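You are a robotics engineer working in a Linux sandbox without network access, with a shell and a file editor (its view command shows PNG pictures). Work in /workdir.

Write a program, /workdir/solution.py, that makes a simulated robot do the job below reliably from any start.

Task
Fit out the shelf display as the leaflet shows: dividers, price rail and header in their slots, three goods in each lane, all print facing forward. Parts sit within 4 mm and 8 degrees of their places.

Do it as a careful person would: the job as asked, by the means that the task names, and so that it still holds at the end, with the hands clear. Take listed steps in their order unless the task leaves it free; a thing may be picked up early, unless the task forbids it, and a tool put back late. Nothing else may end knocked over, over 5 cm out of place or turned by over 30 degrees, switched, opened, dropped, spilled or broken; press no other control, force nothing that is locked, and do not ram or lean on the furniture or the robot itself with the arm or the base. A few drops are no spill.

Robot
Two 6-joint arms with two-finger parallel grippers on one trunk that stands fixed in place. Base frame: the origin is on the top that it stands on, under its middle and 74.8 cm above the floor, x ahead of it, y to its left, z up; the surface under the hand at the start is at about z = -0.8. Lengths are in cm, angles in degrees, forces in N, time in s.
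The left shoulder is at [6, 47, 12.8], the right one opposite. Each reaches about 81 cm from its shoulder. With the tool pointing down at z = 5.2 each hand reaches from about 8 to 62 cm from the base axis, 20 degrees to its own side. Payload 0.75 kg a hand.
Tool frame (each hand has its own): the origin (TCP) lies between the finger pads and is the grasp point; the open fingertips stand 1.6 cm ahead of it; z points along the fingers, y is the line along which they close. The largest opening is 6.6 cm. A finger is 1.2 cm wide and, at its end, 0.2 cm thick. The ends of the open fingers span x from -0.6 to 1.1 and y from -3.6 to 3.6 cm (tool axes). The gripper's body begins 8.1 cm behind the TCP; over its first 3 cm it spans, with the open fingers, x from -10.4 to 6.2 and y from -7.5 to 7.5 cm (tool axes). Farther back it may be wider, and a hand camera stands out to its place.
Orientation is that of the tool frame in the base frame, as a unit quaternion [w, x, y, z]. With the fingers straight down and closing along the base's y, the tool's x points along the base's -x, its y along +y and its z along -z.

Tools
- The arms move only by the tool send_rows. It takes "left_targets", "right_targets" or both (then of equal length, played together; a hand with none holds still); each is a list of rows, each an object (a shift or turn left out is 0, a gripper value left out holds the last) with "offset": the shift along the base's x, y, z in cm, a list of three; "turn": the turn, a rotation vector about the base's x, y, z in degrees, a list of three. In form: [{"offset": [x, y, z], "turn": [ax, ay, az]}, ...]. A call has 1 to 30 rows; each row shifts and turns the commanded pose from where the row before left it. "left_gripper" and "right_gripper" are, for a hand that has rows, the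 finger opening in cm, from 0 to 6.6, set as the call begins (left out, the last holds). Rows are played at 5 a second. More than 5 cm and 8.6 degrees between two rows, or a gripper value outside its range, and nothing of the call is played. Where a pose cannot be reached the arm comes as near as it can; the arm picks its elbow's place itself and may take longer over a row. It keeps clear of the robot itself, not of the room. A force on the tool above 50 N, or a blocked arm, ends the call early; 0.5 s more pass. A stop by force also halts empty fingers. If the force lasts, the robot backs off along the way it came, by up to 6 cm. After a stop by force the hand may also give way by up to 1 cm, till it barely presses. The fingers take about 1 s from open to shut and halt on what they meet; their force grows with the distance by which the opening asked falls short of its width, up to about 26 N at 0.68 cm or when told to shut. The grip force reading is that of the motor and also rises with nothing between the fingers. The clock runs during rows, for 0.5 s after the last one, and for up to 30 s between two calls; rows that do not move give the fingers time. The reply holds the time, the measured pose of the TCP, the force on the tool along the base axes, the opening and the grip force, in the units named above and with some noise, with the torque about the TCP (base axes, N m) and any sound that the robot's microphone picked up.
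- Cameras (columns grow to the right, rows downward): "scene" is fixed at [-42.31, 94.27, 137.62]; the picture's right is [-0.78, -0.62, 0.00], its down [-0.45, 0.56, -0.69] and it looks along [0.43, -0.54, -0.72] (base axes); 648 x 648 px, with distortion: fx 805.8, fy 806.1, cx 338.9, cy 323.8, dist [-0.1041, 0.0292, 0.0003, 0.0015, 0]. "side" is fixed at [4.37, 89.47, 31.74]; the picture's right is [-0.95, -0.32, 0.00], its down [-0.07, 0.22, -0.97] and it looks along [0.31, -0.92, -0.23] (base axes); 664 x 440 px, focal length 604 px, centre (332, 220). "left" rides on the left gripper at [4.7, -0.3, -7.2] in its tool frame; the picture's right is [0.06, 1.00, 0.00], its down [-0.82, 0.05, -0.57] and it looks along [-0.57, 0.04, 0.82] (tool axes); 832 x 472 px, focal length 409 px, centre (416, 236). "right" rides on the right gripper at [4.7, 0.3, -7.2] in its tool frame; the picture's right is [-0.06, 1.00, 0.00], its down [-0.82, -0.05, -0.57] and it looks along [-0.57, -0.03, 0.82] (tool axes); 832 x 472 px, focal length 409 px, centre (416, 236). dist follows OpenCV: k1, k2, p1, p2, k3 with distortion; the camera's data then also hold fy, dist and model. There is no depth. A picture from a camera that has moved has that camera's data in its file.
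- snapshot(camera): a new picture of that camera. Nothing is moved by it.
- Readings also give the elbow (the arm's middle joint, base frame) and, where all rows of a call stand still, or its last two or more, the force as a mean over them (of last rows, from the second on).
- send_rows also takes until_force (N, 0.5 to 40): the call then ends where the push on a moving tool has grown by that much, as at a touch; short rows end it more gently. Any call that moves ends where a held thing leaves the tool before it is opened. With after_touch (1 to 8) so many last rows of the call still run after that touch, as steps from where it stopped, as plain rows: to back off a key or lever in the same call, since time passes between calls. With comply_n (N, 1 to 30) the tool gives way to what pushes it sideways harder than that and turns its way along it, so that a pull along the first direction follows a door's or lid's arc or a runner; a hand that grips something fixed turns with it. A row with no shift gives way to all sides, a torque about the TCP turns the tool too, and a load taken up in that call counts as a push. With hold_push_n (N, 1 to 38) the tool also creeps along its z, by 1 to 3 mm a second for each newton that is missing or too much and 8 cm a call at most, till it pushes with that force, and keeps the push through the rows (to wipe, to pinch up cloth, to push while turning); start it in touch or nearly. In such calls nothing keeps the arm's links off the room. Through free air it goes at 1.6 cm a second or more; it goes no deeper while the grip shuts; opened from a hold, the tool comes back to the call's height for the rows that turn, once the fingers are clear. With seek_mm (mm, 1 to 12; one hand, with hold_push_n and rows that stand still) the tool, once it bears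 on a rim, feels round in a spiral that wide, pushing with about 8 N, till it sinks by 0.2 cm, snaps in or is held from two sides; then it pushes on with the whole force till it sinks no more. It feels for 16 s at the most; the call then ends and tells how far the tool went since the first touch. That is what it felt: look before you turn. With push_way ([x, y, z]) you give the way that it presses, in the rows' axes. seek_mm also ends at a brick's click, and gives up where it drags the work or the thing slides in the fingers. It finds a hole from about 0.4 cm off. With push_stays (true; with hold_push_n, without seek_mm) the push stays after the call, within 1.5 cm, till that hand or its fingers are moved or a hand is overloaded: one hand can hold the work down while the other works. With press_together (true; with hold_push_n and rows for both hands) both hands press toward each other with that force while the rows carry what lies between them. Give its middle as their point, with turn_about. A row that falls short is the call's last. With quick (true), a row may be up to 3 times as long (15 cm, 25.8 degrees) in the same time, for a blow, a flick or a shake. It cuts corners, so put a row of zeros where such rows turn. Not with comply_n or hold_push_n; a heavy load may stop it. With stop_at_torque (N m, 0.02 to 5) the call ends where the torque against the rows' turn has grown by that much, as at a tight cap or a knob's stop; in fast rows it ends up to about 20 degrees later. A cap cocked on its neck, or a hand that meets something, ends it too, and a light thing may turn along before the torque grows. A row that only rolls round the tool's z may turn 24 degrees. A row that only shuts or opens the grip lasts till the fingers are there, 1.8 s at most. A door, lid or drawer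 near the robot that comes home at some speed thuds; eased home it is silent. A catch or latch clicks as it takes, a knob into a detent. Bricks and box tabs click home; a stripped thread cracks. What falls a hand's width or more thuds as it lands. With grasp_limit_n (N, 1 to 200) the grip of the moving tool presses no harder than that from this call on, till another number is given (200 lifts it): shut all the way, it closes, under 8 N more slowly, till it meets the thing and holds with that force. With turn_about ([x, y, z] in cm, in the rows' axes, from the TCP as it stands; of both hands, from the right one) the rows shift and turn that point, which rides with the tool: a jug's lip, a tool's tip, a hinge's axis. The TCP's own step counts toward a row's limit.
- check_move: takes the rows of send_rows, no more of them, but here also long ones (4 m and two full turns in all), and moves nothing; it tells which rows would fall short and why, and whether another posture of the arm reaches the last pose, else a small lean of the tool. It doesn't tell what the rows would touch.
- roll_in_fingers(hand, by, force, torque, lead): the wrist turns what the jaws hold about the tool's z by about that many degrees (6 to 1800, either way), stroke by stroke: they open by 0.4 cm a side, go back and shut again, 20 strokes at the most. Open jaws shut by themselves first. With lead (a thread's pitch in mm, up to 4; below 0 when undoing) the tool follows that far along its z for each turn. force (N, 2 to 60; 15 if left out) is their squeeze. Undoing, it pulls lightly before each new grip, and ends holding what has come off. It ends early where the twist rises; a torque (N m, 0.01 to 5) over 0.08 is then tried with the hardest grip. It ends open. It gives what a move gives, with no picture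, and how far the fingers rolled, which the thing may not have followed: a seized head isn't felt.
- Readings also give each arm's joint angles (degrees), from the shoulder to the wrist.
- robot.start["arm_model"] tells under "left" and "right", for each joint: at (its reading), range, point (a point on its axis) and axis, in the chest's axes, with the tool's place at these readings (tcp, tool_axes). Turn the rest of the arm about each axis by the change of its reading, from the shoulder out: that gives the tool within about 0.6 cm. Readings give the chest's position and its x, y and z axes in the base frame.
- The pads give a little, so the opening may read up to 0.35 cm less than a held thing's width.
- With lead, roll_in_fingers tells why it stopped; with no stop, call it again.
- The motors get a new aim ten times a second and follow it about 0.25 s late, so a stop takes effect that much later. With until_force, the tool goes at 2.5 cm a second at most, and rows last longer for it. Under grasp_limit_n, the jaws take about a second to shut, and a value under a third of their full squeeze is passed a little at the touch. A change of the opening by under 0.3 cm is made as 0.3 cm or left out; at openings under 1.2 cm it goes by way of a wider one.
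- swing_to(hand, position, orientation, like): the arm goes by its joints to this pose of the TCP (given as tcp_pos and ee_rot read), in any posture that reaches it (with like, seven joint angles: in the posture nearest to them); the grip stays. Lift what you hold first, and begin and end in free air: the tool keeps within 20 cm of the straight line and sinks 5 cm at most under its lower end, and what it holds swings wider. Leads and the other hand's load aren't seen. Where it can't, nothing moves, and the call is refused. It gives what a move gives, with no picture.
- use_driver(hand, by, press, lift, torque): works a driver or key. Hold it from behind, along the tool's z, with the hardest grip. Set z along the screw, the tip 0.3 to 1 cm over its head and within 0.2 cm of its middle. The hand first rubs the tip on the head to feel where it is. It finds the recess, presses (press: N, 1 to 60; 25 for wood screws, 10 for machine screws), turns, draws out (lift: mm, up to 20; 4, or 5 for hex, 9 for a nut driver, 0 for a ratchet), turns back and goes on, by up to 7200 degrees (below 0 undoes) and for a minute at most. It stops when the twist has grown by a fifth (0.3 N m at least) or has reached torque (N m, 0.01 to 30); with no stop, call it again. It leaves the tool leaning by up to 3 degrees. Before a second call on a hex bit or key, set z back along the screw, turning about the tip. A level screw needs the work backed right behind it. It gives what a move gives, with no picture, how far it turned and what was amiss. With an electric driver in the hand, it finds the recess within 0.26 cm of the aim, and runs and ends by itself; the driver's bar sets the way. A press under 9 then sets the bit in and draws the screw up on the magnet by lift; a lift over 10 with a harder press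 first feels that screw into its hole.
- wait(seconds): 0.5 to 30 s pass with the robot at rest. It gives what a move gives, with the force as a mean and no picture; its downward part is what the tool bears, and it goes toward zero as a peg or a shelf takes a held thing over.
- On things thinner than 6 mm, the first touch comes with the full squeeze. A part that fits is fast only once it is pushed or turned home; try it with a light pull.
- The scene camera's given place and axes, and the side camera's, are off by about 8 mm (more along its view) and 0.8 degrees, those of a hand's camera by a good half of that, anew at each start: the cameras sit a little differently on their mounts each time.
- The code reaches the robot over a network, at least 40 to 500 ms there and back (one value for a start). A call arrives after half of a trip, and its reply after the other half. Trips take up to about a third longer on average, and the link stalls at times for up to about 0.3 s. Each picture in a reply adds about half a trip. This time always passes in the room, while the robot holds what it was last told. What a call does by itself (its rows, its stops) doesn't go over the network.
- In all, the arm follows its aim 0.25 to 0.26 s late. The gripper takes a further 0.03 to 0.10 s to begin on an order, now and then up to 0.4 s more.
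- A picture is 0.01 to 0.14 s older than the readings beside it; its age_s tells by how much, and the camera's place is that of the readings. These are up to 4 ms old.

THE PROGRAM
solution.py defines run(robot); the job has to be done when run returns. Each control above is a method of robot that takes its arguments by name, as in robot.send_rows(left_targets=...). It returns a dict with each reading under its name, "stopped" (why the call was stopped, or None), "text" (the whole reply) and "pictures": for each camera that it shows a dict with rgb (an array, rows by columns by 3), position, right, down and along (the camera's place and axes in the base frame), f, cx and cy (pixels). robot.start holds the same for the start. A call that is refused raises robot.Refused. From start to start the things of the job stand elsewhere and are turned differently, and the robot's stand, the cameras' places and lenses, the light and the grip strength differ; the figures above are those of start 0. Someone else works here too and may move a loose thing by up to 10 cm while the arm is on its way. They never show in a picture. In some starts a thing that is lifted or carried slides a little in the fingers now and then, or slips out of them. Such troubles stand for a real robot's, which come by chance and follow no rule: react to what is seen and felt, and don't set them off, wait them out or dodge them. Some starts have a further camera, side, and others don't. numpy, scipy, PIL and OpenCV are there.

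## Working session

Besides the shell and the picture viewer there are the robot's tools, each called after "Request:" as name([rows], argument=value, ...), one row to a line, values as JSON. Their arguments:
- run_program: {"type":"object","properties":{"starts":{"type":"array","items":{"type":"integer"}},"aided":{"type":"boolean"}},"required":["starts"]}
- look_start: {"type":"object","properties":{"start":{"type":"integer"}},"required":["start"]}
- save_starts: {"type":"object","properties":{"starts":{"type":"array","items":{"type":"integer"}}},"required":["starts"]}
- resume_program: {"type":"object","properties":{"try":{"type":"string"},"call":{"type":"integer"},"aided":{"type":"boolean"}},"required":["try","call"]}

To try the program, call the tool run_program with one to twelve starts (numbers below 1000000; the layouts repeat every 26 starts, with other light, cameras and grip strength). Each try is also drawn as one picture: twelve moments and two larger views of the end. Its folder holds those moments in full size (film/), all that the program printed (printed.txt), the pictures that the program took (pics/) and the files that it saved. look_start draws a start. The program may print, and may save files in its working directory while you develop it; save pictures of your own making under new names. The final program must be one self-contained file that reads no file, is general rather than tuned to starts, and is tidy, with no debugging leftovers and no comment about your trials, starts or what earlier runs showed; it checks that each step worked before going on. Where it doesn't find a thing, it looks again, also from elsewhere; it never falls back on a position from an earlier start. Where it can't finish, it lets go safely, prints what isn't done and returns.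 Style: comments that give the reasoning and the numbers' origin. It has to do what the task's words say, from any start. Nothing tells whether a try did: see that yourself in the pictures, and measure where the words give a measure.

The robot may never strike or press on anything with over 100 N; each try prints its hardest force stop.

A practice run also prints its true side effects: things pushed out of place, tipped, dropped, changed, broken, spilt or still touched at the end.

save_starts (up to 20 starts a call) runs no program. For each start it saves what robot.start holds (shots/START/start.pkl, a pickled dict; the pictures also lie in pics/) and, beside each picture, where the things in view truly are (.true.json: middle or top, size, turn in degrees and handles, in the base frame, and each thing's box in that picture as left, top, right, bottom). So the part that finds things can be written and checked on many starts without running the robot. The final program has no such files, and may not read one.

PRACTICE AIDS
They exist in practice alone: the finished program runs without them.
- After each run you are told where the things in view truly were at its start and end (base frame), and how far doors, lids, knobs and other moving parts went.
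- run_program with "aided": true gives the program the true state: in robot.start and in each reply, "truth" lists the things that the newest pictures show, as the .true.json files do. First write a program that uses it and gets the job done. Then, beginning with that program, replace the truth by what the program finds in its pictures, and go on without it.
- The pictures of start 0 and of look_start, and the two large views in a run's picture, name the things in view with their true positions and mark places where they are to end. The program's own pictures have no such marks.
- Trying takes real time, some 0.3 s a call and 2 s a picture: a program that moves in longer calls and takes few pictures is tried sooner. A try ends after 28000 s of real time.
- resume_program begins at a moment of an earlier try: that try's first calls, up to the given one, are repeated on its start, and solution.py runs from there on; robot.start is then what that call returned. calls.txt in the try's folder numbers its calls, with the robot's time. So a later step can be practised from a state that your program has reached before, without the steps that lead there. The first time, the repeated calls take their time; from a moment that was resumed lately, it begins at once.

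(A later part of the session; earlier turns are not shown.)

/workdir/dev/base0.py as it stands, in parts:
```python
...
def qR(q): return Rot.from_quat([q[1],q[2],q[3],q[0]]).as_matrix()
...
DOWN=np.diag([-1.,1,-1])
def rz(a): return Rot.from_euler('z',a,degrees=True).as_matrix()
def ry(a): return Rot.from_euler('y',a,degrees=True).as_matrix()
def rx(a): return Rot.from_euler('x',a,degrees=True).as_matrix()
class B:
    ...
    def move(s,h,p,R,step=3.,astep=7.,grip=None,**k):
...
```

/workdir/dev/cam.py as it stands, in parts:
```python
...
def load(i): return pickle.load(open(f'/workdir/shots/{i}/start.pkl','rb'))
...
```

View /workdir/view/sides.png

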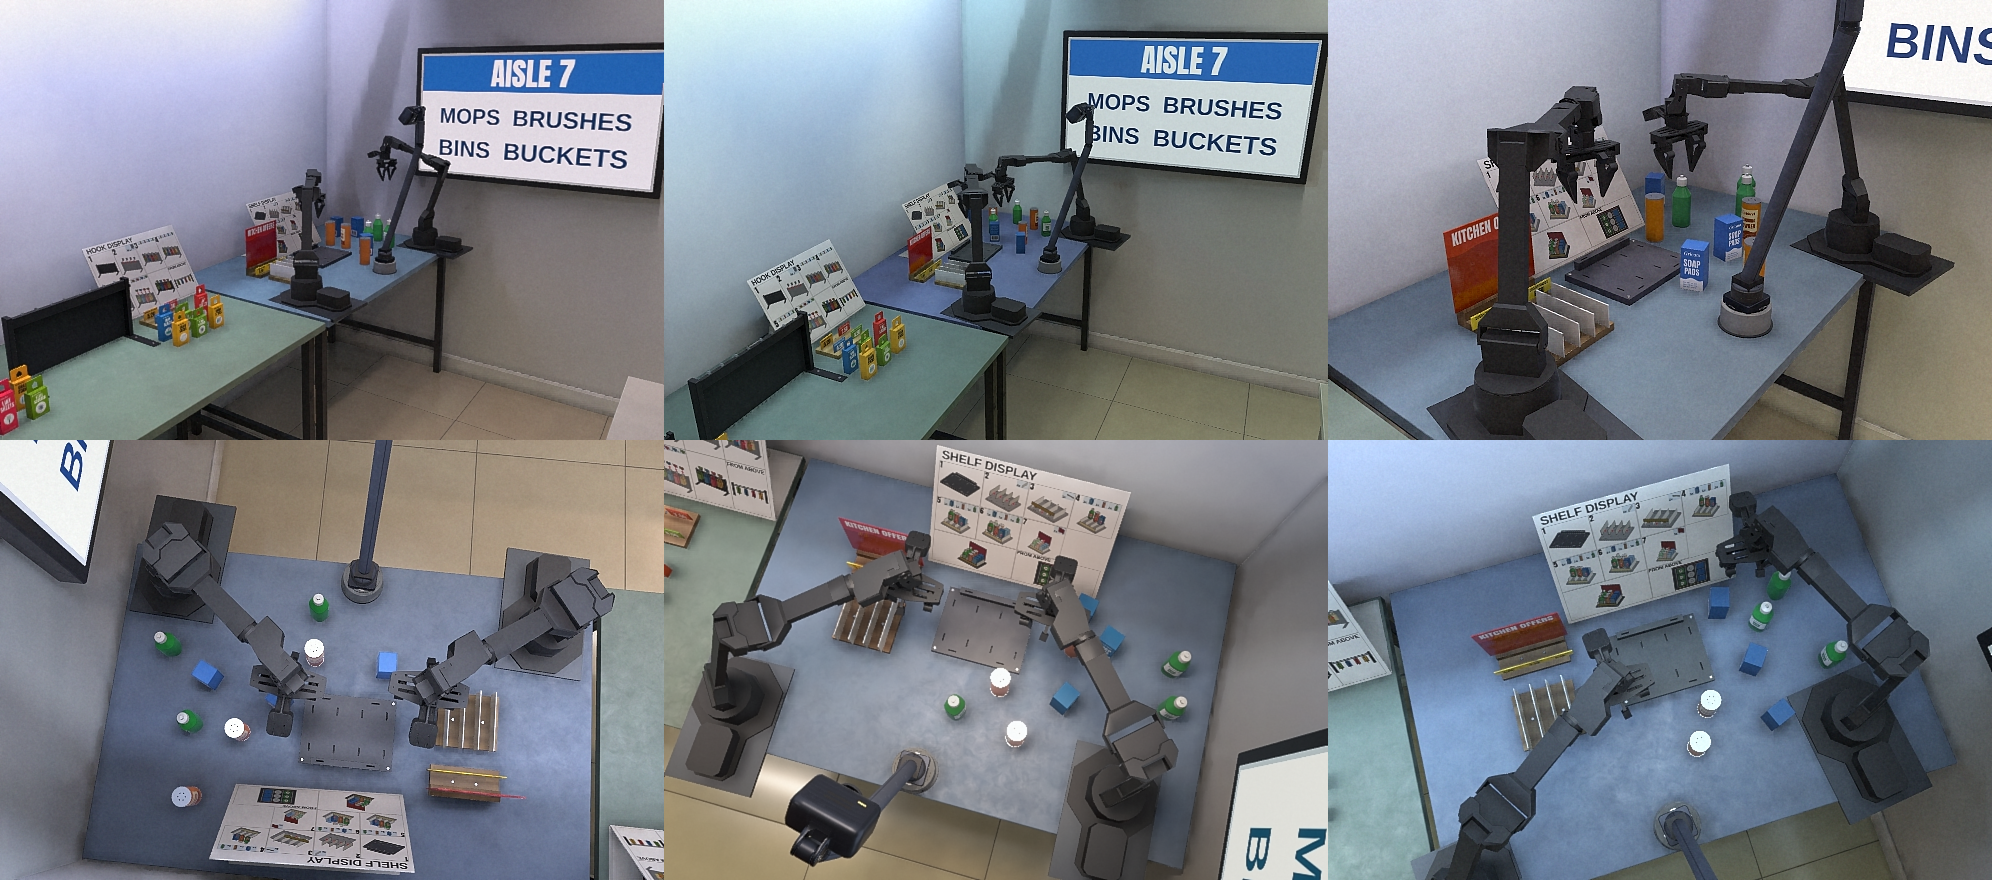

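View /workdir/runs/004_start0/film.png

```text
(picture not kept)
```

```bash
cd /workdir; cat > dev/kin.py <<'E'
import numpy as np
from scipy.spatial.transform import Rotation as Rot
from base0 import *
SG={'left':-1,'right':1}
SH={'left':np.array([6,47,12.8]),'right':np.array([6,-47,12.8])}
L1=np.hypot(30,5.955); A1=np.degrees(np.arctan2(5.955,30)); L2=30.; L3=19.97
def fk(h,q):
    q1,q2,_,q3,q4,q5,q6=q; s=SG[h]
    R=rz(s*q1); e=SH[h]+R@ry(q2+A1)@[0,0,L1]
    R=R@ry(q2+q3); w=e+R@[0,0,L2]
    R=R@rz(s*q4)@ry(q5)@rz(s*q6)
    return w+R@[0,0,L3],R,e,w
def ik(h,p,R):
    s=SG[h]; w=np.array(p)-L3*R[:,2]-SH[h]
    a=np.degrees(np.arctan2(w[1],w[0])); r=np.hypot(w[0],w[1]); d=np.linalg.norm(w)
    if d>L1+L2-0.3: return None
    e=np.degrees(np.arctan2(r,w[2])); b=np.degrees(np.arccos((L1*L1+d*d-L2*L2)/(2*L1*d))); c=np.degrees(np.arccos((L2*L2+d*d-L1*L1)/(2*L2*d)))
    q2=e-b-A1; q3=e+c-q2
    M=(rz(a)@ry(q2+q3)).T@R
    q4,q5,q6=Rot.from_matrix(M).as_euler('ZYZ',degrees=True)
    return np.array([s*a,q2,0,q3,s*q4,q5,s*q6])
if __name__=='__main__':
    import pickle
    for i in (0,3,7,22):
        d=pickle.load(open(f'/workdir/shots/{i}/start.pkl','rb'))
        for h in SG:
            m=d['arm_model'][h]; p,R,e,w=fk(h,m['at'])
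            print(i,h,m['at'],np.round(p-d[h+'_tcp_pos'],2),np.round(Rot.from_matrix(R@qR(d[h+'_ee_rot']).T).as_rotvec(degrees=True),2),np.round(ik(h,d[h+'_tcp_pos'],qR(d[h+'_ee_rot']))-m['at'],2))
            P=d['pictures'][h]; Rt=np.array(m['tool_axes']).T; Rc=np.array([P['right'],P['down'],P['along']]).T
            print('   cam',np.round(Rt.T@(P['position']-d[h+'_tcp_pos']),3),np.round((Rt.T@Rc).T,4).tolist(),P['f'])
E
cd dev; python3 kin.py; cd ..
cat > solution.py <<'E'
import sys; sys.path.insert(0,'/workdir/dev')
from kin import *
def run(robot):
    b=B(robot); log=[]
    def go(h,p,R,snap=True,**k):
        q=ik(h,p,R)
        if q is None: print('unreach',p); return
        b.move(h,p,R,**k)
        if snap:
            robot.wait(seconds=0.5)
            r=robot.snapshot(camera=h); w=robot.wait(seconds=0.5)
            log.append((h,r['pictures'][h],{k:v for k,v in w.items() if k!='pictures'}))
    go('right',[33,-22,27],DOWN)
    go('left',[44,4,24],ry(-25)@DOWN)
    go('left',[46,-2,22],ry(-30)@rx(-25)@DOWN)
    go('left',[46,10,24],ry(-20)@DOWN)
    go('left',[46,2,16],ry(-20)@rx(-10)@DOWN)
    go('left',[40,4,30],ry(-25)@DOWN)
    go('left',[24,2,22],DOWN)
    go('left',[26,2,12],DOWN)
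    go('left',[26,2,22],DOWN,False)
    go('left',[20,25,20],DOWN)
    go('left',[27,12,12],rz(90)@DOWN)
    go('left',[28,16,4],rz(90)@ry(-20)@DOWN)
    go('left',[30,10,14],rz(45)@DOWN)
    pickle.dump(log,open('log.pkl','wb'))
E
```

```text
0 left [53.07, 21.9, 0.0, 62.9, 0.08, 96.55, 52.58] [-0.    0.01 -0.  ] [-0.    0.08 -0.04] [ 0.03 -0.02  0.    0.03 -0.06 -0.05  0.06]
   cam [ 4.754 -0.266 -7.236] [[0.0607, 0.9982, 0.001], [-0.8169, 0.0502, -0.5747], [-0.5736, 0.034, 0.8183]] 408.6
0 right [60.38, 15.39, 0.0, 61.8, 0.2, 103.99, 59.88] [-0.01 -0.   -0.02] [-0.01  0.07  0.09] [ 0.01 -0.01  0.   -0.03 -0.06 -0.01  0.09]
   cam [ 4.697  0.194 -7.196] [[-0.059, 0.9982, 0.0012], [-0.8166, -0.0476, -0.5752], [-0.5741, -0.0349, 0.818]] 408.6
3 left [53.28, 23.29, 0.0, 59.52, 0.06, 98.47, 52.79] [ 0.01  0.01 -0.02] [-0.04  0.01  0.08] [ 0.03  0.03  0.   -0.09 -0.04  0.08 -0.05]
   cam [ 4.766 -0.272 -7.232] [[0.0596, 0.9982, 0.0002], [-0.8164, 0.0487, -0.5755], [-0.5745, 0.0341, 0.8178]] 408.6
3 right [0.07, -19.05, 0.0, 91.15, -0.1, 108.99, 0.11] [-0.   -0.    0.01] [0.02 0.06 0.04] [ 0.02 -0.03  0.    0.04 -0.02 -0.06  0.06]
   cam [ 4.672  0.198 -7.216] [[-0.0599, 0.9982, 0.0003], [-0.8162, -0.0489, -0.5756], [-0.5745, -0.0347, 0.8177]] 408.6
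7 left [0.47, -52.97, 0.0, 150.91, -0.39, 60.79, -0.51] [ 0.01 -0.02  0.01] [ 0.04  0.05 -0.05] [-0.15 -0.08  0.    0.05  0.09 -0.02 -0.13]
   cam [ 4.73  -0.298 -7.259] [[0.061, 0.9982, 0.0005], [-0.8162, 0.0502, -0.5755], [-0.5745, 0.0347, 0.8179]] 408.6
7 right [-0.13, -53.01, 0.0, 150.89, -0.17, 61.05, -0.49] [ 0.03 -0.01 -0.  ] [0.06 0.02 0.08] [ 0.23 -0.1   0.    0.03 -0.18  0.04  0.35]
   cam [ 4.639  0.218 -7.195] [[-0.0583, 0.9983, 0.0007], [-0.8163, -0.0474, -0.5756], [-0.5746, -0.0342, 0.8177]] 408.6
22 left [63.32, 34.16, 0.0, 42.28, 0.05, 104.97, 62.77] [-0.   -0.02  0.  ] [ 0.09  0.11 -0.1 ] [ 0.01 -0.22  0.    0.38 -0.06 -0.29  0.1 ]
   cam [ 4.768 -0.287 -7.265] [[0.0609, 0.9981, 0.0], [-0.8163, 0.0497, -0.5755], [-0.5744, 0.0351, 0.8178]] 408.6
22 right [17.9, 7.97, 0.0, 82.31, 0.01, 90.99, 17.72] [-0.01  0.01  0.  ] [-0.03 -0.05  0.07] [-0.04  0.05  0.   -0.06  0.05  0.04  0.02]
   cam [ 4.678  0.212 -7.197] [[-0.0589, 0.9983, 0.0003], [-0.8164, -0.048, -0.5756], [-0.5745, -0.0341, 0.8179]] 408.6
```

Request:
run_program(starts=[0], aided=true)

```text
start 0: the program ran to its end; ended at 55 s after 45 calls; force stops 0; side effects: none; picture: runs/005_start0/film.png
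truly, at the start (base frame, cm): shelf divider middle [27.4, 35.6, 2.8], turned 2.0 degrees; shelf divider middle [27.6, 31.5, 2.8], turned 2.0 degrees; shelf divider middle [27.8, 27.5, 2.8], turned 2.0 degrees; shelf divider middle [27.9, 23.4, 2.8], turned 2.0 degrees; price rail middle [40.2, 30.0, 1.7], turned -88.0 degrees; header board middle [45.1, 30.2, 10.0], turned -88.0 degrees; dish soap bottle middle [27.2, -20.2, 6.4], turned -115.0 degrees; dish soap bottle middle [32.2, -32.2, 6.4], turned 24.0 degrees; dish soap bottle middle [43.3, -13.8, 6.4], turned 9.0 degrees; scouring powder can middle [43.0, -21.8, 5.3], turned -60.0 degrees; scouring powder can middle [43.3, -29.5, 5.3], turned -99.0 degrees; scouring powder can middle [22.7, -10.4, 5.3], turned -38.0 degrees; soap pad box middle [17.2, -26.7, 4.3], turned 131.0 degrees; soap pad box middle [16.7, 4.7, 4.3], turned -42.0 degrees; soap pad box middle [55.8, -31.1, 4.3], turned 20.0 degrees; leaflet middle [59.5, 1.6, 12.2], turned -90.0 degrees
truly, at the end (base frame, cm): shelf divider middle [27.4, 35.6, 2.8], turned 2.0 degrees; shelf divider middle [27.6, 31.5, 2.8], turned 2.0 degrees; shelf divider middle [27.8, 27.5, 2.8], turned 2.0 degrees; shelf divider middle [27.9, 23.4, 2.8], turned 2.0 degrees; price rail middle [40.2, 30.0, 1.7], turned -88.0 degrees; header board middle [45.1, 30.2, 10.0], turned -88.0 degrees; dish soap bottle middle [27.2, -20.2, 6.4], turned -115.0 degrees; dish soap bottle middle [32.2, -32.2, 6.4], turned 24.0 degrees; dish soap bottle middle [43.3, -13.8, 6.4], turned 9.0 degrees; scouring powder can middle [43.0, -21.8, 5.3], turned -60.0 degrees; scouring powder can middle [43.3, -29.5, 5.3], turned -99.0 degrees; scouring powder can middle [22.7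, -10.4, 5.3], turned -38.0 degrees; soap pad box middle [17.2, -26.7, 4.3], turned 131.0 degrees; soap pad box middle [16.7, 4.7, 4.3], turned -42.0 degrees; soap pad box middle [55.8, -31.1, 4.3], turned 20.0 degrees; leaflet middle [59.5, 1.6, 12.2], turned -90.0 degrees
move right [ 33. -22.  27.] err [ 0.15  0.22 -0.04] [-0.23  0.46 -0.11] F [3.8, 3.5, 2.6] t 1.7 None pics []
move left [44.  4. 24.] err [ 0.08  0.15 -0.28] [ 0.14  0.65 -0.09] F [-4.5, 5.3, -3.3] t 6.5 None pics []
move left [46. -2. 22.] err [-0.03 -0.26 -1.59] [ 1.14  1.17 -0.31] F [4.5, -7.0, 0.6] t 10.9 None pics []
move left [46. 10. 24.] err [-0.12 -0.43 -1.33] [ 0.51  1.11 -0.26] F [-0.3, 0.9, -2.6] t 15.6 None pics []
move left [46.  2. 16.] err [0.01 0.24 0.14] [ 0.15 -0.14 -0.3 ] F [-0.3, 1.9, -0.1] t 20.0 None pics []
unreach [40, 4, 30]
move left [24.  2. 22.] err [ 0.14 -0.11 -1.11] [ 1.38 -0.11 -0.34] F [0.0, -1.0, -2.7] t 25.2 None pics []
move left [26.  2. 12.] err [-0.15  0.06  0.5 ] [-0.46 -0.69  0.11] F [0.2, -1.5, 1.6] t 29.8 None pics []
move left [26.  2. 22.] err [-0.15  0.11  0.01] [ 0.11 -0.46  0.23] F [-2.5, 6.0, -3.1] t 34.2 None pics []
move left [20. 25. 20.] err [ 0.06 -0.22  0.57] [-0.34 -0.46  0.  ] F [1.0, -2.8, 1.9] t 36.5 None pics []
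move left [27. 12. 12.] err [-0.12  0.66  0.18] [ 1.94 -0.32  0.  ] F [-1.8, 4.4, -0.7] t 42.8 None pics []
move left [28. 16.  4.] err [0.09 0.14 0.69] [ 0.7  -0.57 -0.51] F [0.1, 0.0, 1.1] t 47.0 None pics []
move left [30. 10. 14.] err [-0.35  0.38 -0.98] [2.11 0.   0.18] F [-0.6, -0.8, -1.5] t 52.3 None pics []
```

```bash
cd /workdir; cat > dev/vw.py <<'E'
import numpy as np, cv2
from PIL import Image
def grid(ims,name,cols=2,scale=1,labels=None):
    ims=[np.ascontiguousarray(i if i.ndim==3 else np.dstack([i]*3)).astype(np.uint8) for i in ims]
    if scale!=1: ims=[cv2.resize(i,None,fx=scale,fy=scale,interpolation=cv2.INTER_AREA if scale<1 else cv2.INTER_CUBIC) for i in ims]
    H=max(i.shape[0] for i in ims);W=max(i.shape[1] for i in ims)
    rows=-(-len(ims)//cols); o=np.zeros((rows*H,cols*W,3),np.uint8)
    for k,i in enumerate(ims):
        i=i.copy()
        if labels is not None: cv2.putText(i,str(labels[k]),(4,16),0,0.55,(255,0,255),2)
        o[k//cols*H:k//cols*H+i.shape[0],k%cols*W:k%cols*W+i.shape[1]]=i
    Image.fromarray(o).save(f'/workdir/view/{name}.png')
E
ls runs/005_start0/pics | head -50; python3 -c "
import sys,pickle; sys.path.insert(0,'dev')
from vw import *
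L=pickle.load(open('runs/005_start0/log.pkl','rb'))
print(len(L))
grid([l[1]['rgb'][::-1,::-1] for l in L[1:5]],'a')
grid([l[1]['rgb'][::-1,::-1] for l in L[5:]],'b')
print(L[3][2]['text'])
"
```

```text
000_left.json
000_left.png
000_right.json
000_right.png
000_scene.json
000_scene.png
000_side.json
000_side.png
003_right.json
003_right.png
008_left.json
008_left.png
013_left.json
013_left.png
017_left.json
017_left.png
022_left.json
022_left.png
027_left.json
027_left.png
032_left.json
032_left.png
038_left.json
038_left.png
043_left.json
043_left.png
048_left.json
048_left.png
053_left.json
053_left.png
11
t: 18.5
left_tcp_pos: [45.86, 9.62, 22.67]
left_ee_rot: [0.163, 0.003, 0.987, 0.006]
left_force: [0.1, 0.4, -2.3]
left_mean force: [-0.44, 0.13, -1.97]
left_moment: [-0.08, 0.01, 0.03]
left_finger_gap: 6.6
left_grasp_force: 0.0
left_joint angles: [48.4, 32.2, 0.0, 45.1, -14.3, 90.3, 46.3]
left_elbow: [20.0, 31.3, 34.99]
right_tcp_pos: [33.12, -21.81, 26.96]
right_ee_rot: [-0.004, 0.0, 1.0, -0.002]
right_force: [3.1, 3.1, 2.1]
right_mean force: [3.32, 3.58, 2.36]
right_moment: [-0.05, 0.01, -0.02]
right_finger_gap: 6.6
right_grasp_force: 0.1
right_joint angles: [42.8, 3.0, 0.0, 78.4, 0.2, 99.1, 42.7]
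right_elbow: [11.51, -41.9, 42.4]
chest position: [-0.01, -0.0, 12.79]
chest axes: [[1.0, 0.0, 0.0], [0.0, 1.0, 0.0], [0.0, 0.0, 1.0]]
```

View /workdir/view/a.png

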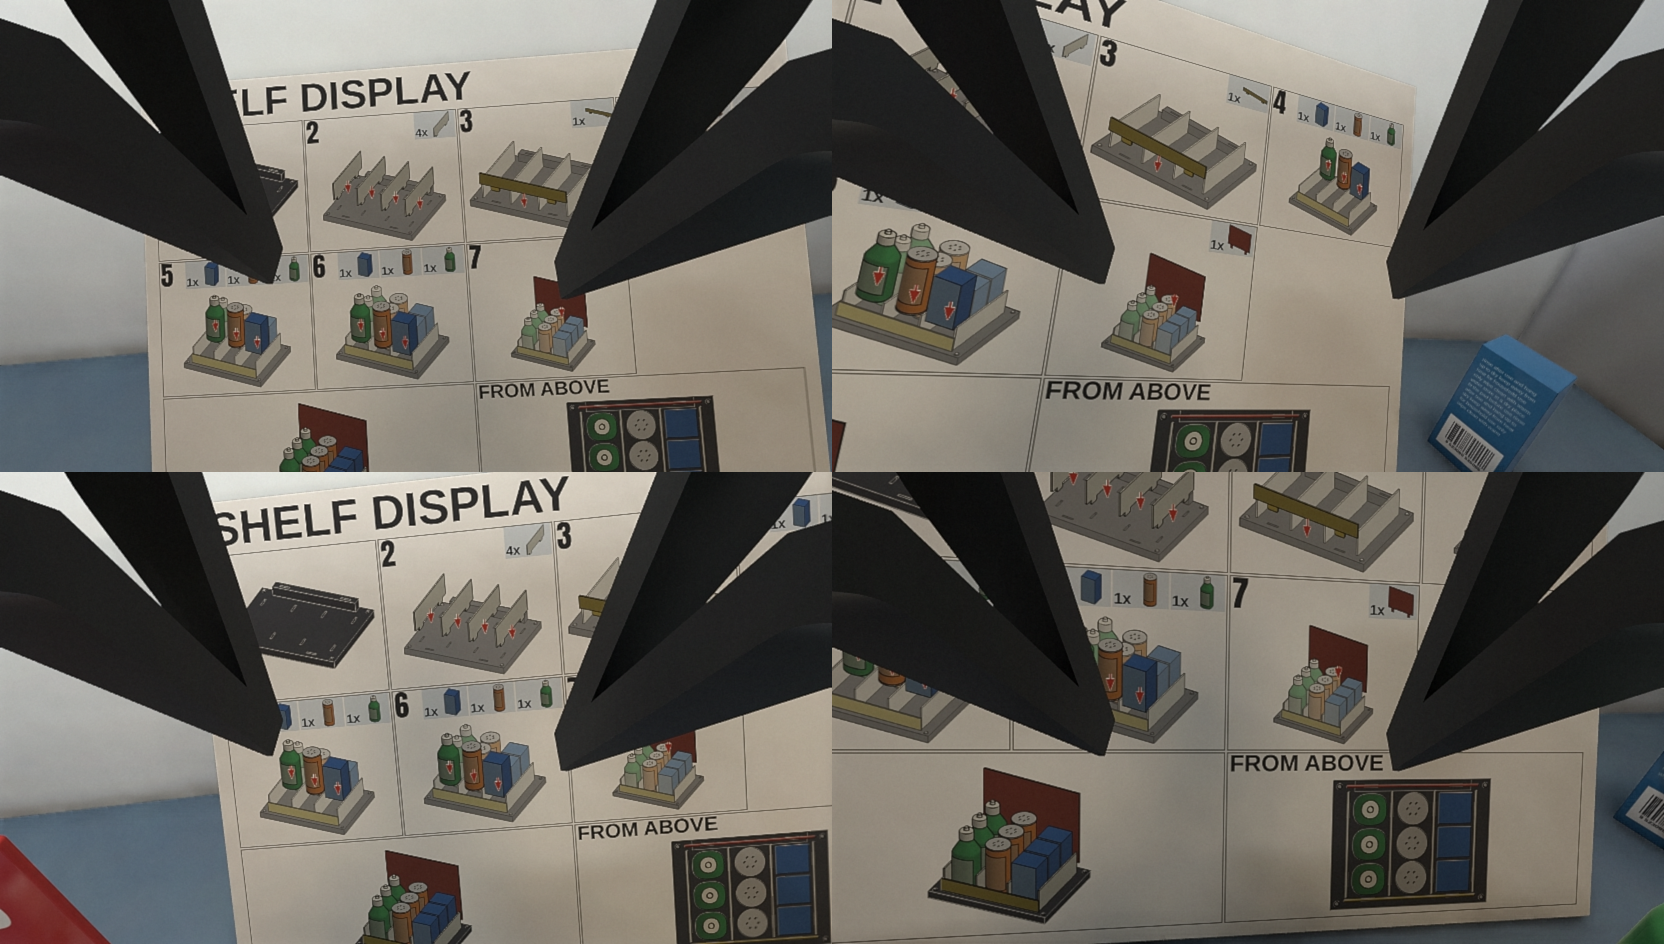

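View /workdir/view/b.png

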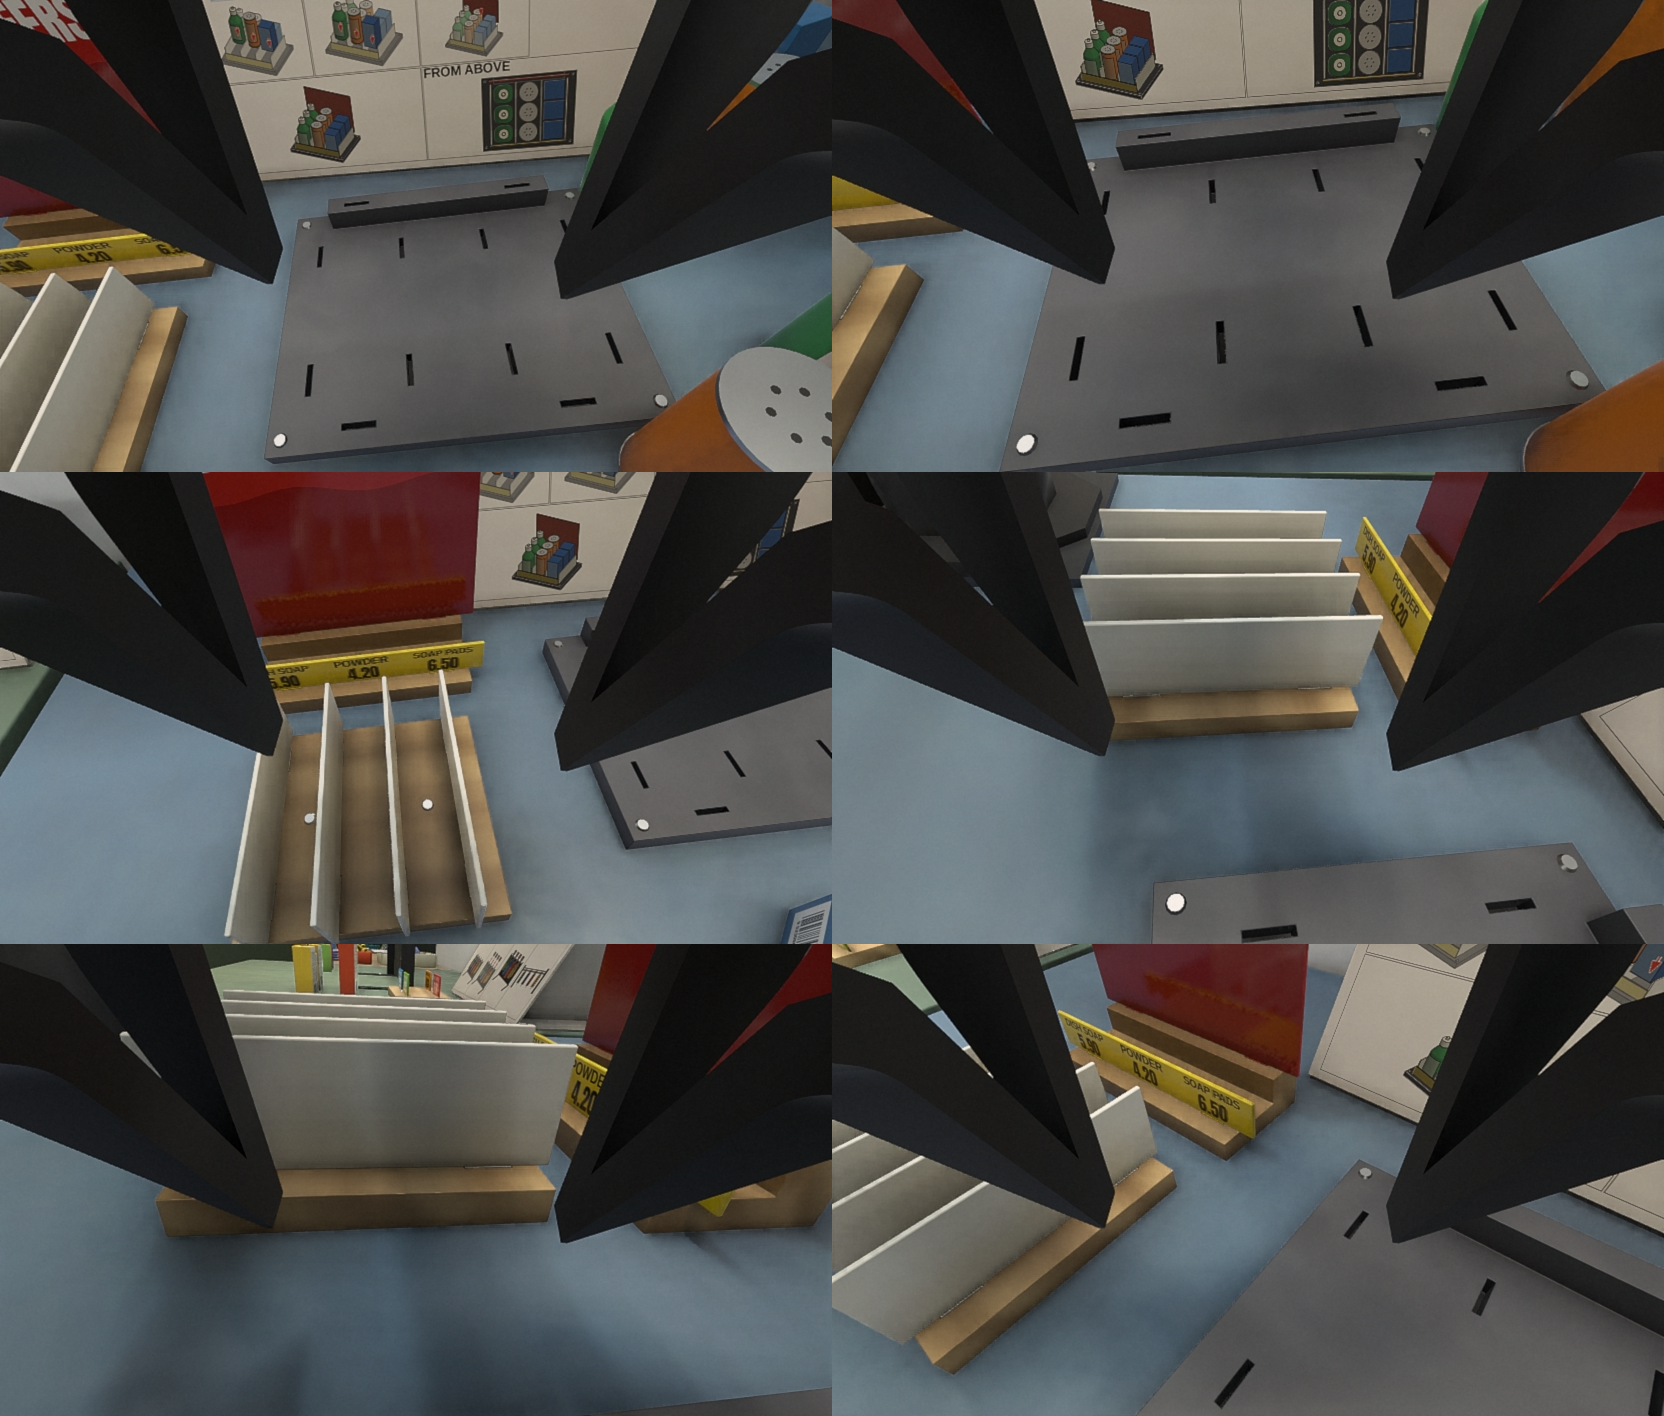

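```bash
cd /workdir; cat > solution.py <<'E'
import sys; sys.path.insert(0,'/workdir/dev')
from kin import *
import cv2
def run(robot):
    b=B(robot); log=[]; mot=[]
    T=robot.start['truth']
    rail=[t for t in T if t['name']=='price rail'][0]
    yaw=rail['yaw']+90
    C=np.array(rail['centre'])+rz(yaw)@[-6,-29,0]; C[2]=0.5
    rng=np.random.default_rng(1)
    def strip(w): return {k:v for k,v in w.items() if k not in('pictures','truth','text')}
    def mv(h,p,R,**k):
        b.move(h,p,R,**k); mot.append((h,np.array(p),R,strip(b.last)))
    def snap(h):
        w=robot.wait(seconds=0.5); r=robot.snapshot(camera=h)
        pic=dict(r['pictures'][h]); pic['png']=cv2.imencode('.png',pic.pop('rgb'))[1]
        log.append((h,pic,strip(w),len(mot)))
    park={'left':[26,24,26],'right':[31,-24,25]}
    for h in park: mv(h,park[h],DOWN)
    for h in ('left','right'):
        n=0
        while n<26:
            R=rz(rng.uniform(-70,70))@ry(rng.uniform(-25,25))@rx(rng.uniform(-20,20))@DOWN
            d=rng.uniform(26,38)
            al=R@[-.574,0,.818]
            p=C-al*d-R@[4.7,0,-7.2]+rng.uniform(-2,2,3)+R@[-3,0,0]
            q=ik(h,p,R)
            if q is None or q[3]<30 or q[5]>120 or p[2]<19 or p[0]>36 or p[0]<19 or (h=='right' and q[1]<-5): continue
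            p0,R0=b.cmd[h]; rv=Rot.from_matrix(R@R0.T).as_rotvec()
            qs=[ik(h,p0+(p-p0)*t,Rot.from_rotvec(rv*t).as_matrix()@R0) for t in np.linspace(0,1,8)]
            if any(x is None or x[5]>123 for x in qs): continue
            mv(h,p,R); snap(h); n+=1
        mv(h,C+[-10,-SG[h]*6,20],DOWN)
        for g in (5,3.5,2,0.0,6.6):
            mv(h,*b.cmd[h],grip=g); robot.wait(seconds=0.5); snap(h)
        # small steps, joint by joint
        q0=ik(h,*b.cmd[h])
        if h=='left':
          for j in (0,1,3,4,5,6):
            for a in (0.2,0.4,0.6,0.9,1.2,1.6,2.0,1.6,1.2,0.8,0.4,0):
                q=q0.copy(); q[j]+=a
                mv(h,*fk(h,q)[:2])
        mv(h,park[h],DOWN)
    pickle.dump((log[:31],mot,T),open('log.pkl','wb')); pickle.dump(log[31:],open('log2.pkl','wb'))
E
```

```text
(no output)
```

Request:
run_program(starts=[0,5], aided=true)

```text
start 0: the program ran to its end; ended at 336 s after 274 calls; force stops 0; side effects: none; picture: runs/006_start0/film.png
truly, at the start (base frame, cm): shelf divider middle [27.4, 35.6, 2.8], turned 2.0 degrees; shelf divider middle [27.6, 31.5, 2.8], turned 2.0 degrees; shelf divider middle [27.8, 27.5, 2.8], turned 2.0 degrees; shelf divider middle [27.9, 23.4, 2.8], turned 2.0 degrees; price rail middle [40.2, 30.0, 1.7], turned -88.0 degrees; header board middle [45.1, 30.2, 10.0], turned -88.0 degrees; dish soap bottle middle [27.2, -20.2, 6.4], turned -115.0 degrees; dish soap bottle middle [32.2, -32.2, 6.4], turned 24.0 degrees; dish soap bottle middle [43.3, -13.8, 6.4], turned 9.0 degrees; scouring powder can middle [43.0, -21.8, 5.3], turned -60.0 degrees; scouring powder can middle [43.3, -29.5, 5.3], turned -99.0 degrees; scouring powder can middle [22.7, -10.4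, 5.3], turned -38.0 degrees; soap pad box middle [17.2, -26.7, 4.3], turned 131.0 degrees; soap pad box middle [16.7, 4.7, 4.3], turned -42.0 degrees; soap pad box middle [55.8, -31.1, 4.3], turned 20.0 degrees; leaflet middle [59.5, 1.6, 12.2], turned -90.0 degrees
truly, at the end (base frame, cm): shelf divider middle [27.4, 35.6, 2.8], turned 2.0 degrees; shelf divider middle [27.6, 31.5, 2.8], turned 2.0 degrees; shelf divider middle [27.8, 27.5, 2.8], turned 2.0 degrees; shelf divider middle [27.9, 23.4, 2.8], turned 2.0 degrees; price rail middle [40.2, 30.0, 1.7], turned -88.0 degrees; header board middle [45.1, 30.2, 10.0], turned -88.0 degrees; dish soap bottle middle [27.2, -20.2, 6.4], turned -115.0 degrees; dish soap bottle middle [32.2, -32.2, 6.4], turned 24.0 degrees; dish soap bottle middle [43.3, -13.8, 6.4], turned 9.0 degrees; scouring powder can middle [43.0, -21.8, 5.3], turned -60.0 degrees; scouring powder can middle [43.3, -29.5, 5.3], turned -99.0 degrees; scouring powder can middle [22.7, -10.4, 5.3], turned -38.0 degrees; soap pad box middle [17.2, -26.7, 4.3], turned 131.0 degrees; soap pad box middle [16.7, 4.7, 4.3], turned -42.0 degrees; soap pad box middle [55.8, -31.1, 4.3], turned 20.0 degrees; leaflet middle [59.5, 1.6, 12.2], turned -90.0 degrees
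.06] err [ 0.07 -0.19 -0.22] [-1.28 -0.59 -0.53] F [-3.0, -4.8, -2.7] t 249.6 None pics []
move right [30.64 -2.92 19.87] err [-0.21  0.01 -0.17] [-0.2   0.02 -0.48] F [-2.9, -5.3, -2.2] t 253.7 None pics []
move right [25.28 -7.65 24.07] err [ 0.19  0.42 -0.6 ] [-0.6   1.84 -0.7 ] F [2.8, 6.0, 3.5] t 258.5 None pics []
move right [23.6   4.   25.25] err [ 0.25  0.01 -0.09] [-1.19 -0.78 -0.3 ] F [-0.6, -6.9, -3.7] t 264.6 None pics []
move right [ 33.36 -16.47  20.93] err [ 0.09  0.55 -0.03] [ 0.05  1.86 -0.16] F [3.2, 3.4, 1.8] t 270.5 None pics []
move right [24.13 -9.   19.05] err [-0.2   0.    0.33] [0.16 1.56 0.72] F [-0.4, -2.9, -0.9] t 273.8 None pics []
move right [ 29.48 -10.72  21.18] err [-0.16 -0.02  0.12] [0.02 0.49 0.42] F [-3.8, -4.2, -2.3] t 277.6 None pics []
move right [21.04 -3.32 19.49] err [-0.09 -0.17  0.04] [0.08 0.42 0.51] F [-2.1, -5.3, -1.2] t 281.0 None pics []
move right [29.48  4.41 19.49] err [-0.45  0.02 -0.28] [-1.56 -0.89  0.43] F [-2.7, -7.0, -1.9] t 285.5 None pics []
move right [27.8  -8.97 23.16] err [-0.04  0.54 -0.47] [-0.03  1.25 -0.48] F [2.3, 4.7, 1.9] t 290.7 None pics []
move right [22.76 -4.37 22.89] err [ 0.04  0.37 -0.45] [-0.51 -0.07  0.38] F [1.5, 4.7, 1.9] t 294.3 None pics []
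move right [22.01  5.37 20.85] err [-0.11 -0.15 -0.24] [-1.15 -0.88  0.12] F [-1.1, -6.3, -3.4] t 298.1 None pics []
move right [26.18 -3.45 21.08] err [ 0.05  0.41 -0.55] [-0.81 -0.21 -0.8 ] F [3.1, 4.7, 0.8] t 301.7 None pics []
move right [22.15  0.31 19.41] err [-0.28 -0.13  0.11] [-0.42 -0.2   0.29] F [-1.3, -3.3, -1.0] t 304.7 None pics []
move right [19.51 -0.1  20.75] err [-0.14  0.03  0.14] [0.11 0.46 0.11] F [-2.2, -6.5, -2.2] t 308.7 None pics []
move right [25.22 -5.19 20.5 ] err [ 0.02  0.33 -0.43] [-1.03 -0.34  0.46] F [3.2, 5.5, 2.2] t 311.8 None pics []
move right [25.22 -5.19 20.5 ] err [-0.09  0.39 -0.46] [-0.57 -0.11  0.46] F [1.9, 4.6, 1.1] t 312.9 None pics []
move right [25.22 -5.19 20.5 ] err [-0.1   0.39 -0.45] [-0.57 -0.11  0.46] F [1.6, 4.4, 0.6] t 317.4 None pics []
move right [25.22 -5.19 20.5 ] err [-0.12  0.4  -0.45] [-0.57  0.    0.46] F [1.8, 4.3, 1.4] t 321.5 None pics []
move right [25.22 -5.19 20.5 ] err [-0.13  0.4  -0.45] [-0.46  0.    0.46] F [1.9, 5.0, 2.0] t 325.5 None pics []
move right [25.22 -5.19 20.5 ] err [-0.17  0.4  -0.42] [-0.46  0.11  0.57] F [2.3, 4.2, 0.7] t 330.2 None pics []
move right [ 31. -24.  25.] err [0.1  0.4  0.22] [ 0.34  0.23 -0.23] F [3.0, 3.0, 1.5] t 335.3 None pics []

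start 5: the program ran to its end; ended at 329 s after 274 calls; force stops 0; side effects: none; picture: runs/006_start5/film.png
truly, at the start (base frame, cm): shelf divider middle [26.2, 33.3, 3.5], turned 2.0 degrees; shelf divider middle [26.4, 29.0, 3.5], turned 2.0 degrees; shelf divider middle [26.5, 24.7, 3.5], turned 2.0 degrees; shelf divider middle [26.7, 20.4, 3.5], turned 2.0 degrees; price rail middle [38.9, 27.3, 2.4], turned -88.0 degrees; header board middle [44.0, 27.5, 11.1], turned -88.0 degrees; dish soap bottle middle [58.5, -34.0, 7.4], turned 180.0 degrees; dish soap bottle middle [13.2, -22.6, 7.4], turned 136.0 degrees; dish soap bottle middle [25.2, -47.8, 7.4], turned 8.0 degrees; scouring powder can middle [10.5, -7.5, 6.2], turned -97.0 degrees; scouring powder can middle [20.1, -36.6, 6.2], turned -11.0 degrees; scouring powder can middle [39.7, -31.1, 6.2], turned 77.0 degrees; soap pad box middle [37.5, -21.7, 5.1], turned -77.0 degrees; soap pad box middle [30.6, -36.6, 5.1], turned -124.0 degrees; soap pad box middle [42.1, -42.5, 5.1], turned 77.0 degrees; leaflet middle [58.1, -5.1, 13.5], turned -89.0 degrees
truly, at the end (base frame, cm): shelf divider middle [26.2, 33.3, 3.5], turned 2.0 degrees; shelf divider middle [26.4, 29.0, 3.5], turned 2.0 degrees; shelf divider middle [26.5, 24.7, 3.5], turned 2.0 degrees; shelf divider middle [26.7, 20.4, 3.5], turned 2.0 degrees; price rail middle [38.9, 27.3, 2.4], turned -88.0 degrees; header board middle [44.0, 27.5, 11.1], turned -88.0 degrees; dish soap bottle middle [58.5, -34.0, 7.4], turned 180.0 degrees; dish soap bottle middle [13.2, -22.6, 7.4], turned 136.0 degrees; dish soap bottle middle [25.2, -47.8, 7.4], turned 8.0 degrees; scouring powder can middle [10.5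, -7.5, 6.2], turned -97.0 degrees; scouring powder can middle [20.1, -36.6, 6.2], turned -11.0 degrees; scouring powder can middle [39.7, -31.1, 6.2], turned 77.0 degrees; soap pad box middle [37.5, -21.7, 5.1], turned -77.0 degrees; soap pad box middle [30.6, -36.6, 5.1], turned -124.0 degrees; soap pad box middle [42.1, -42.5, 5.1], turned 77.0 degrees; leaflet middle [58.1, -5.1, 13.5], turned -89.0 degrees
26] [-0.12  0.42 -1.15] F [-3.1, -4.0, -2.5] t 241.5 None pics []
move right [ 26.75 -16.3   20.37] err [-0.09  0.32 -0.29] [ 0.17  0.52 -0.42] F [1.8, 2.5, 1.5] t 244.6 None pics []
move right [26.81  3.78 26.03] err [-0.08  0.07 -0.61] [-2.12 -0.57 -0.07] F [-2.5, -7.3, -3.3] t 250.1 None pics []
move right [19.01 -1.17 20.06] err [-0.07  0.42 -0.7 ] [ 0.01 -0.12 -0.37] F [1.0, 5.2, 2.0] t 255.2 None pics []
move right [25.26 -2.92 23.06] err [-0.3   0.41 -0.84] [-2.03 -0.52 -0.41] F [1.8, 4.5, 1.8] t 260.1 None pics []
move right [29.34 -5.62 19.87] err [-0.55  0.03 -0.41] [-0.35 -0.28 -0.73] F [-3.2, -4.1, -1.3] t 263.8 None pics []
move right [ 23.98 -10.35  24.07] err [-0.09  0.59 -0.77] [-0.05  1.25 -0.6 ] F [1.6, 5.0, 1.7] t 268.5 None pics []
move right [22.3   1.3  25.25] err [ 0.02 -0.02 -0.58] [-1.69 -0.78 -0.45] F [-1.0, -5.9, -3.0] t 274.7 None pics []
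move right [ 32.06 -19.17  20.93] err [-0.25  0.63 -0.03] [ 0.61  1.45 -0.49] F [2.1, 2.8, 0.4] t 280.4 None pics []
move right [ 22.83 -11.7   19.05] err [-0.3   0.19  0.18] [1.11 0.79 0.47] F [1.2, 0.2, 0.9] t 283.7 None pics []
move right [ 28.18 -13.42  21.18] err [-0.41 -0.07 -0.21] [ 0.05 -0.18  0.1 ] F [-2.5, -2.7, -2.2] t 287.4 None pics []
move right [19.74 -6.02 19.49] err [-0.5  -0.08 -0.04] [-0.12 -0.38  0.33] F [-1.0, -3.1, -1.4] t 290.7 None pics []
move right [28.18  1.71 19.49] err [-0.53 -0.11 -0.43] [-2.12 -0.64  0.16] F [-2.3, -4.7, -1.9] t 295.0 None pics []
move right [29.83 -0.86 19.93] err [-0.39  0.21 -0.46] [-1.4  -0.84 -0.45] F [-4.6, -5.8, -3.0] t 298.6 None pics []
move right [ 26.5  -11.67  23.16] err [-0.31  0.59 -0.56] [-0.05  0.52 -0.39] F [3.2, 4.4, 1.0] t 302.7 None pics []
move right [23.92 -7.89 20.5 ] err [-0.25  0.01  0.22] [ 0.46 -0.34  0.46] F [-0.2, -1.3, 0.5] t 306.0 None pics []
move right [23.92 -7.89 20.5 ] err [-0.14  0.    0.04] [ 0.   -0.8   0.34] F [0.1, -0.1, 1.2] t 307.1 None pics []
move right [23.92 -7.89 20.5 ] err [-0.12  0.05  0.04] [ 0.23 -0.92  0.34] F [0.2, 0.5, 1.4] t 311.1 None pics []
move right [23.92 -7.89 20.5 ] err [-0.16  0.01 -0.04] [-0.11 -0.69  0.34] F [-0.1, -3.1, -0.6] t 315.0 None pics []
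move right [23.92 -7.89 20.5 ] err [-0.16  0.02 -0.03] [-0.11 -0.69  0.34] F [0.6, -0.8, 0.6] t 318.9 None pics []
move right [23.92 -7.89 20.5 ] err [-0.16  0.02 -0.03] [-0.11 -0.69  0.23] F [0.4, 0.0, 0.0] t 323.4 None pics []
move right [ 31. -24.  25.] err [ 0.18  0.55 -0.06] [ 0.   -0.34  0.23] F [2.1, 3.5, 1.8] t 328.4 None pics []
```

```bash
cd /workdir; cat > dev/servo.py <<'E'
import sys,pickle; sys.path.insert(0,'/workdir/dev')
from kin import *
np.set_printoptions(suppress=True,precision=2,linewidth=160)
J=[0,1,3,4,5,6]
for run in sys.argv[1:]:
    _,mot,T=pickle.load(open(f'/workdir/runs/{run}/log.pkl','rb'))
    E={'left':[],'right':[]}; prev={}
    for k,(h,p,R,r) in enumerate(mot):
        qc=ik(h,p,R); qm=np.array(r[h+'_joint angles'])
        if h in prev and not 34<=k<106: E[h].append(((qc-prev[h])[J],(qm-qc)[J]))
        prev[h]=qc
    for h in E:
        d=np.array([e[0] for e in E[h]]); e=np.array([e[1] for e in E[h]])
        print(run,h)
        for sg in(1,-1):
            print('  dir',sg,' '.join(f"{e[sg*d[:,j]>4,j].mean():6.2f}±{e[sg*d[:,j]>4,j].std():.2f}" for j in range(6)))
    q0=ik('left',mot[33][1],mot[33][2])
    print('start',(np.array(mot[33][3]['left_joint angles'])-q0)[J])
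    for n,j in enumerate(J):
        print('joint',j,np.array([mot[34+12*n+i][3]['left_joint angles'][j]-q0[j] for i in range(-1,12)]))
E
python3 dev/servo.py 006_start0 006_start5; head -12 runs/006_start0/calls.txt
```

```text
006_start0 left
  dir 1  -0.01±0.26   0.24±0.53  -1.05±0.45  -0.38±0.81   0.54±0.49   0.13±0.46
  dir -1   0.26±0.24   1.14±0.37  -0.54±0.84   0.02±0.75   0.96±0.53   0.83±0.49
006_start0 right
  dir 1  -0.07±0.40   0.25±0.60  -1.03±0.40  -0.28±1.03   0.32±0.57  -0.03±0.64
  dir -1   0.11±0.36   1.27±0.37  -0.08±0.84   0.39±1.00   0.58±0.62   0.41±0.44
start [-0.05  0.   -0.43 -0.3   0.43  0.55]
joint 0 [-0.05 -0.05  0.25  0.35  0.85  1.05  1.65  1.95  1.95  1.65  1.45  0.85  0.65]
joint 1 [0.1 0.1 0.2 0.2 0.7 0.7 1.4 1.5 1.5 1.5 1.5 1.5 1.5]
joint 3 [-0.43 -0.43 -0.43 -0.43  0.17  0.47  1.07  1.57  1.37  0.97  0.57  0.27 -0.23]
joint 4 [-0.2 -0.2  0.1  0.1  0.6  0.6  1.   1.5  1.5  1.1  0.8  0.4  0. ]
joint 5 [0.63 0.13 0.53 0.63 1.13 1.53 1.93 2.33 1.83 1.83 1.33 0.73 0.63]
joint 6 [0.25 0.25 0.25 0.25 0.75 0.75 1.15 1.65 1.65 1.65 1.35 0.95 0.55]
006_start5 left
  dir 1  -0.05±0.36   0.43±0.82  -0.71±0.49  -0.35±0.69   0.48±0.92  -0.01±0.33
  dir -1   0.13±0.25   1.20±0.56  -0.68±1.60   0.06±0.86   0.80±0.61   0.49±0.47
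006_start5 right
  dir 1   0.12±0.39   0.23±0.96  -0.31±0.33  -0.67±1.06  -0.27±0.88   0.37±0.67
  dir -1   0.61±0.43   0.89±0.28   0.36±1.32   0.34±0.90   0.21±0.63   0.60±0.40
start [-0.23  1.18 -0.56 -0.3   0.18 -0.33]
joint 0 [-0.23 -0.13 -0.03  0.27  0.47  0.87  1.17  1.47  1.47  1.47  1.07  0.67  0.47]
joint 1 [1.08 1.08 1.08 1.08 1.08 1.28 1.38 1.58 1.58 1.68 1.68 1.58 1.38]
joint 3 [-0.16 -0.06 -0.16  0.24  0.24  0.74  1.34  1.64  1.64  1.14  1.04  0.74  0.44]
joint 4 [-0.2 -0.2  0.1  0.1  0.5  0.7  1.3  1.7  1.4  1.1  0.7  0.3  0. ]
joint 5 [0.28 0.18 0.48 0.48 1.18 1.28 1.48 2.28 2.18 1.28 0.78 0.68 0.28]
joint 6 [0.07 0.07 0.07 0.07 0.67 0.67 1.07 1.47 1.47 1.47 1.07 0.67 0.37]
1 1.9 s send_rows
2 3.6 s send_rows
3 5.8 s send_rows
4 7.0 s wait
5 7.2 s snapshot
6 8.9 s send_rows
7 10.2 s wait
8 10.4 s snapshot
9 12.8 s send_rows
10 14.1 s wait
11 14.3 s snapshot
12 17.4 s send_rows
```

```bash
cd /workdir; cat > dev/rect.py <<'E'
import sys,pickle; sys.path.insert(0,'/workdir/dev')
from kin import *
from vw import *
def loadrun(run):
    L,mot,T=pickle.load(open(f'/workdir/runs/{run}/log.pkl','rb')); L=L+pickle.load(open(f'/workdir/runs/{run}/log2.pkl','rb'))
    for l in L: l[1]['rgb']=cv2.imdecode(l[1]['png'],1)
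    return L,mot,T
def camR(p): return np.array([p['right'],p['down'],p['along']]).T
def ortho(p,C,z,half=16,res=20):
    g=np.arange(-half,half,1/res); Y,X=np.meshgrid(-g,-g)
    P=np.stack([X+C[0],Y+C[1],np.full_like(X,z)],-1)
    c=(P-p['position'])@camR(p)
    return cv2.remap(p['rgb'],(c[...,0]/c[...,2]*p['f']+p['cx']).astype('f'),(c[...,1]/c[...,2]*p['f']+p['cy']).astype('f'),cv2.INTER_LINEAR)
if __name__=='__main__':
    L,mot,T=loadrun('006_start0')
    grid([ortho(L[i][1],[35,0],0.5,res=14) for i in (0,1,2,3,31,32,33,34)],'a',4)
    grid([L[i][1]['rgb'] for i in (27,29,58,60)],'b',2)
E
python3 dev/rect.py
```

```text
(no output)
```

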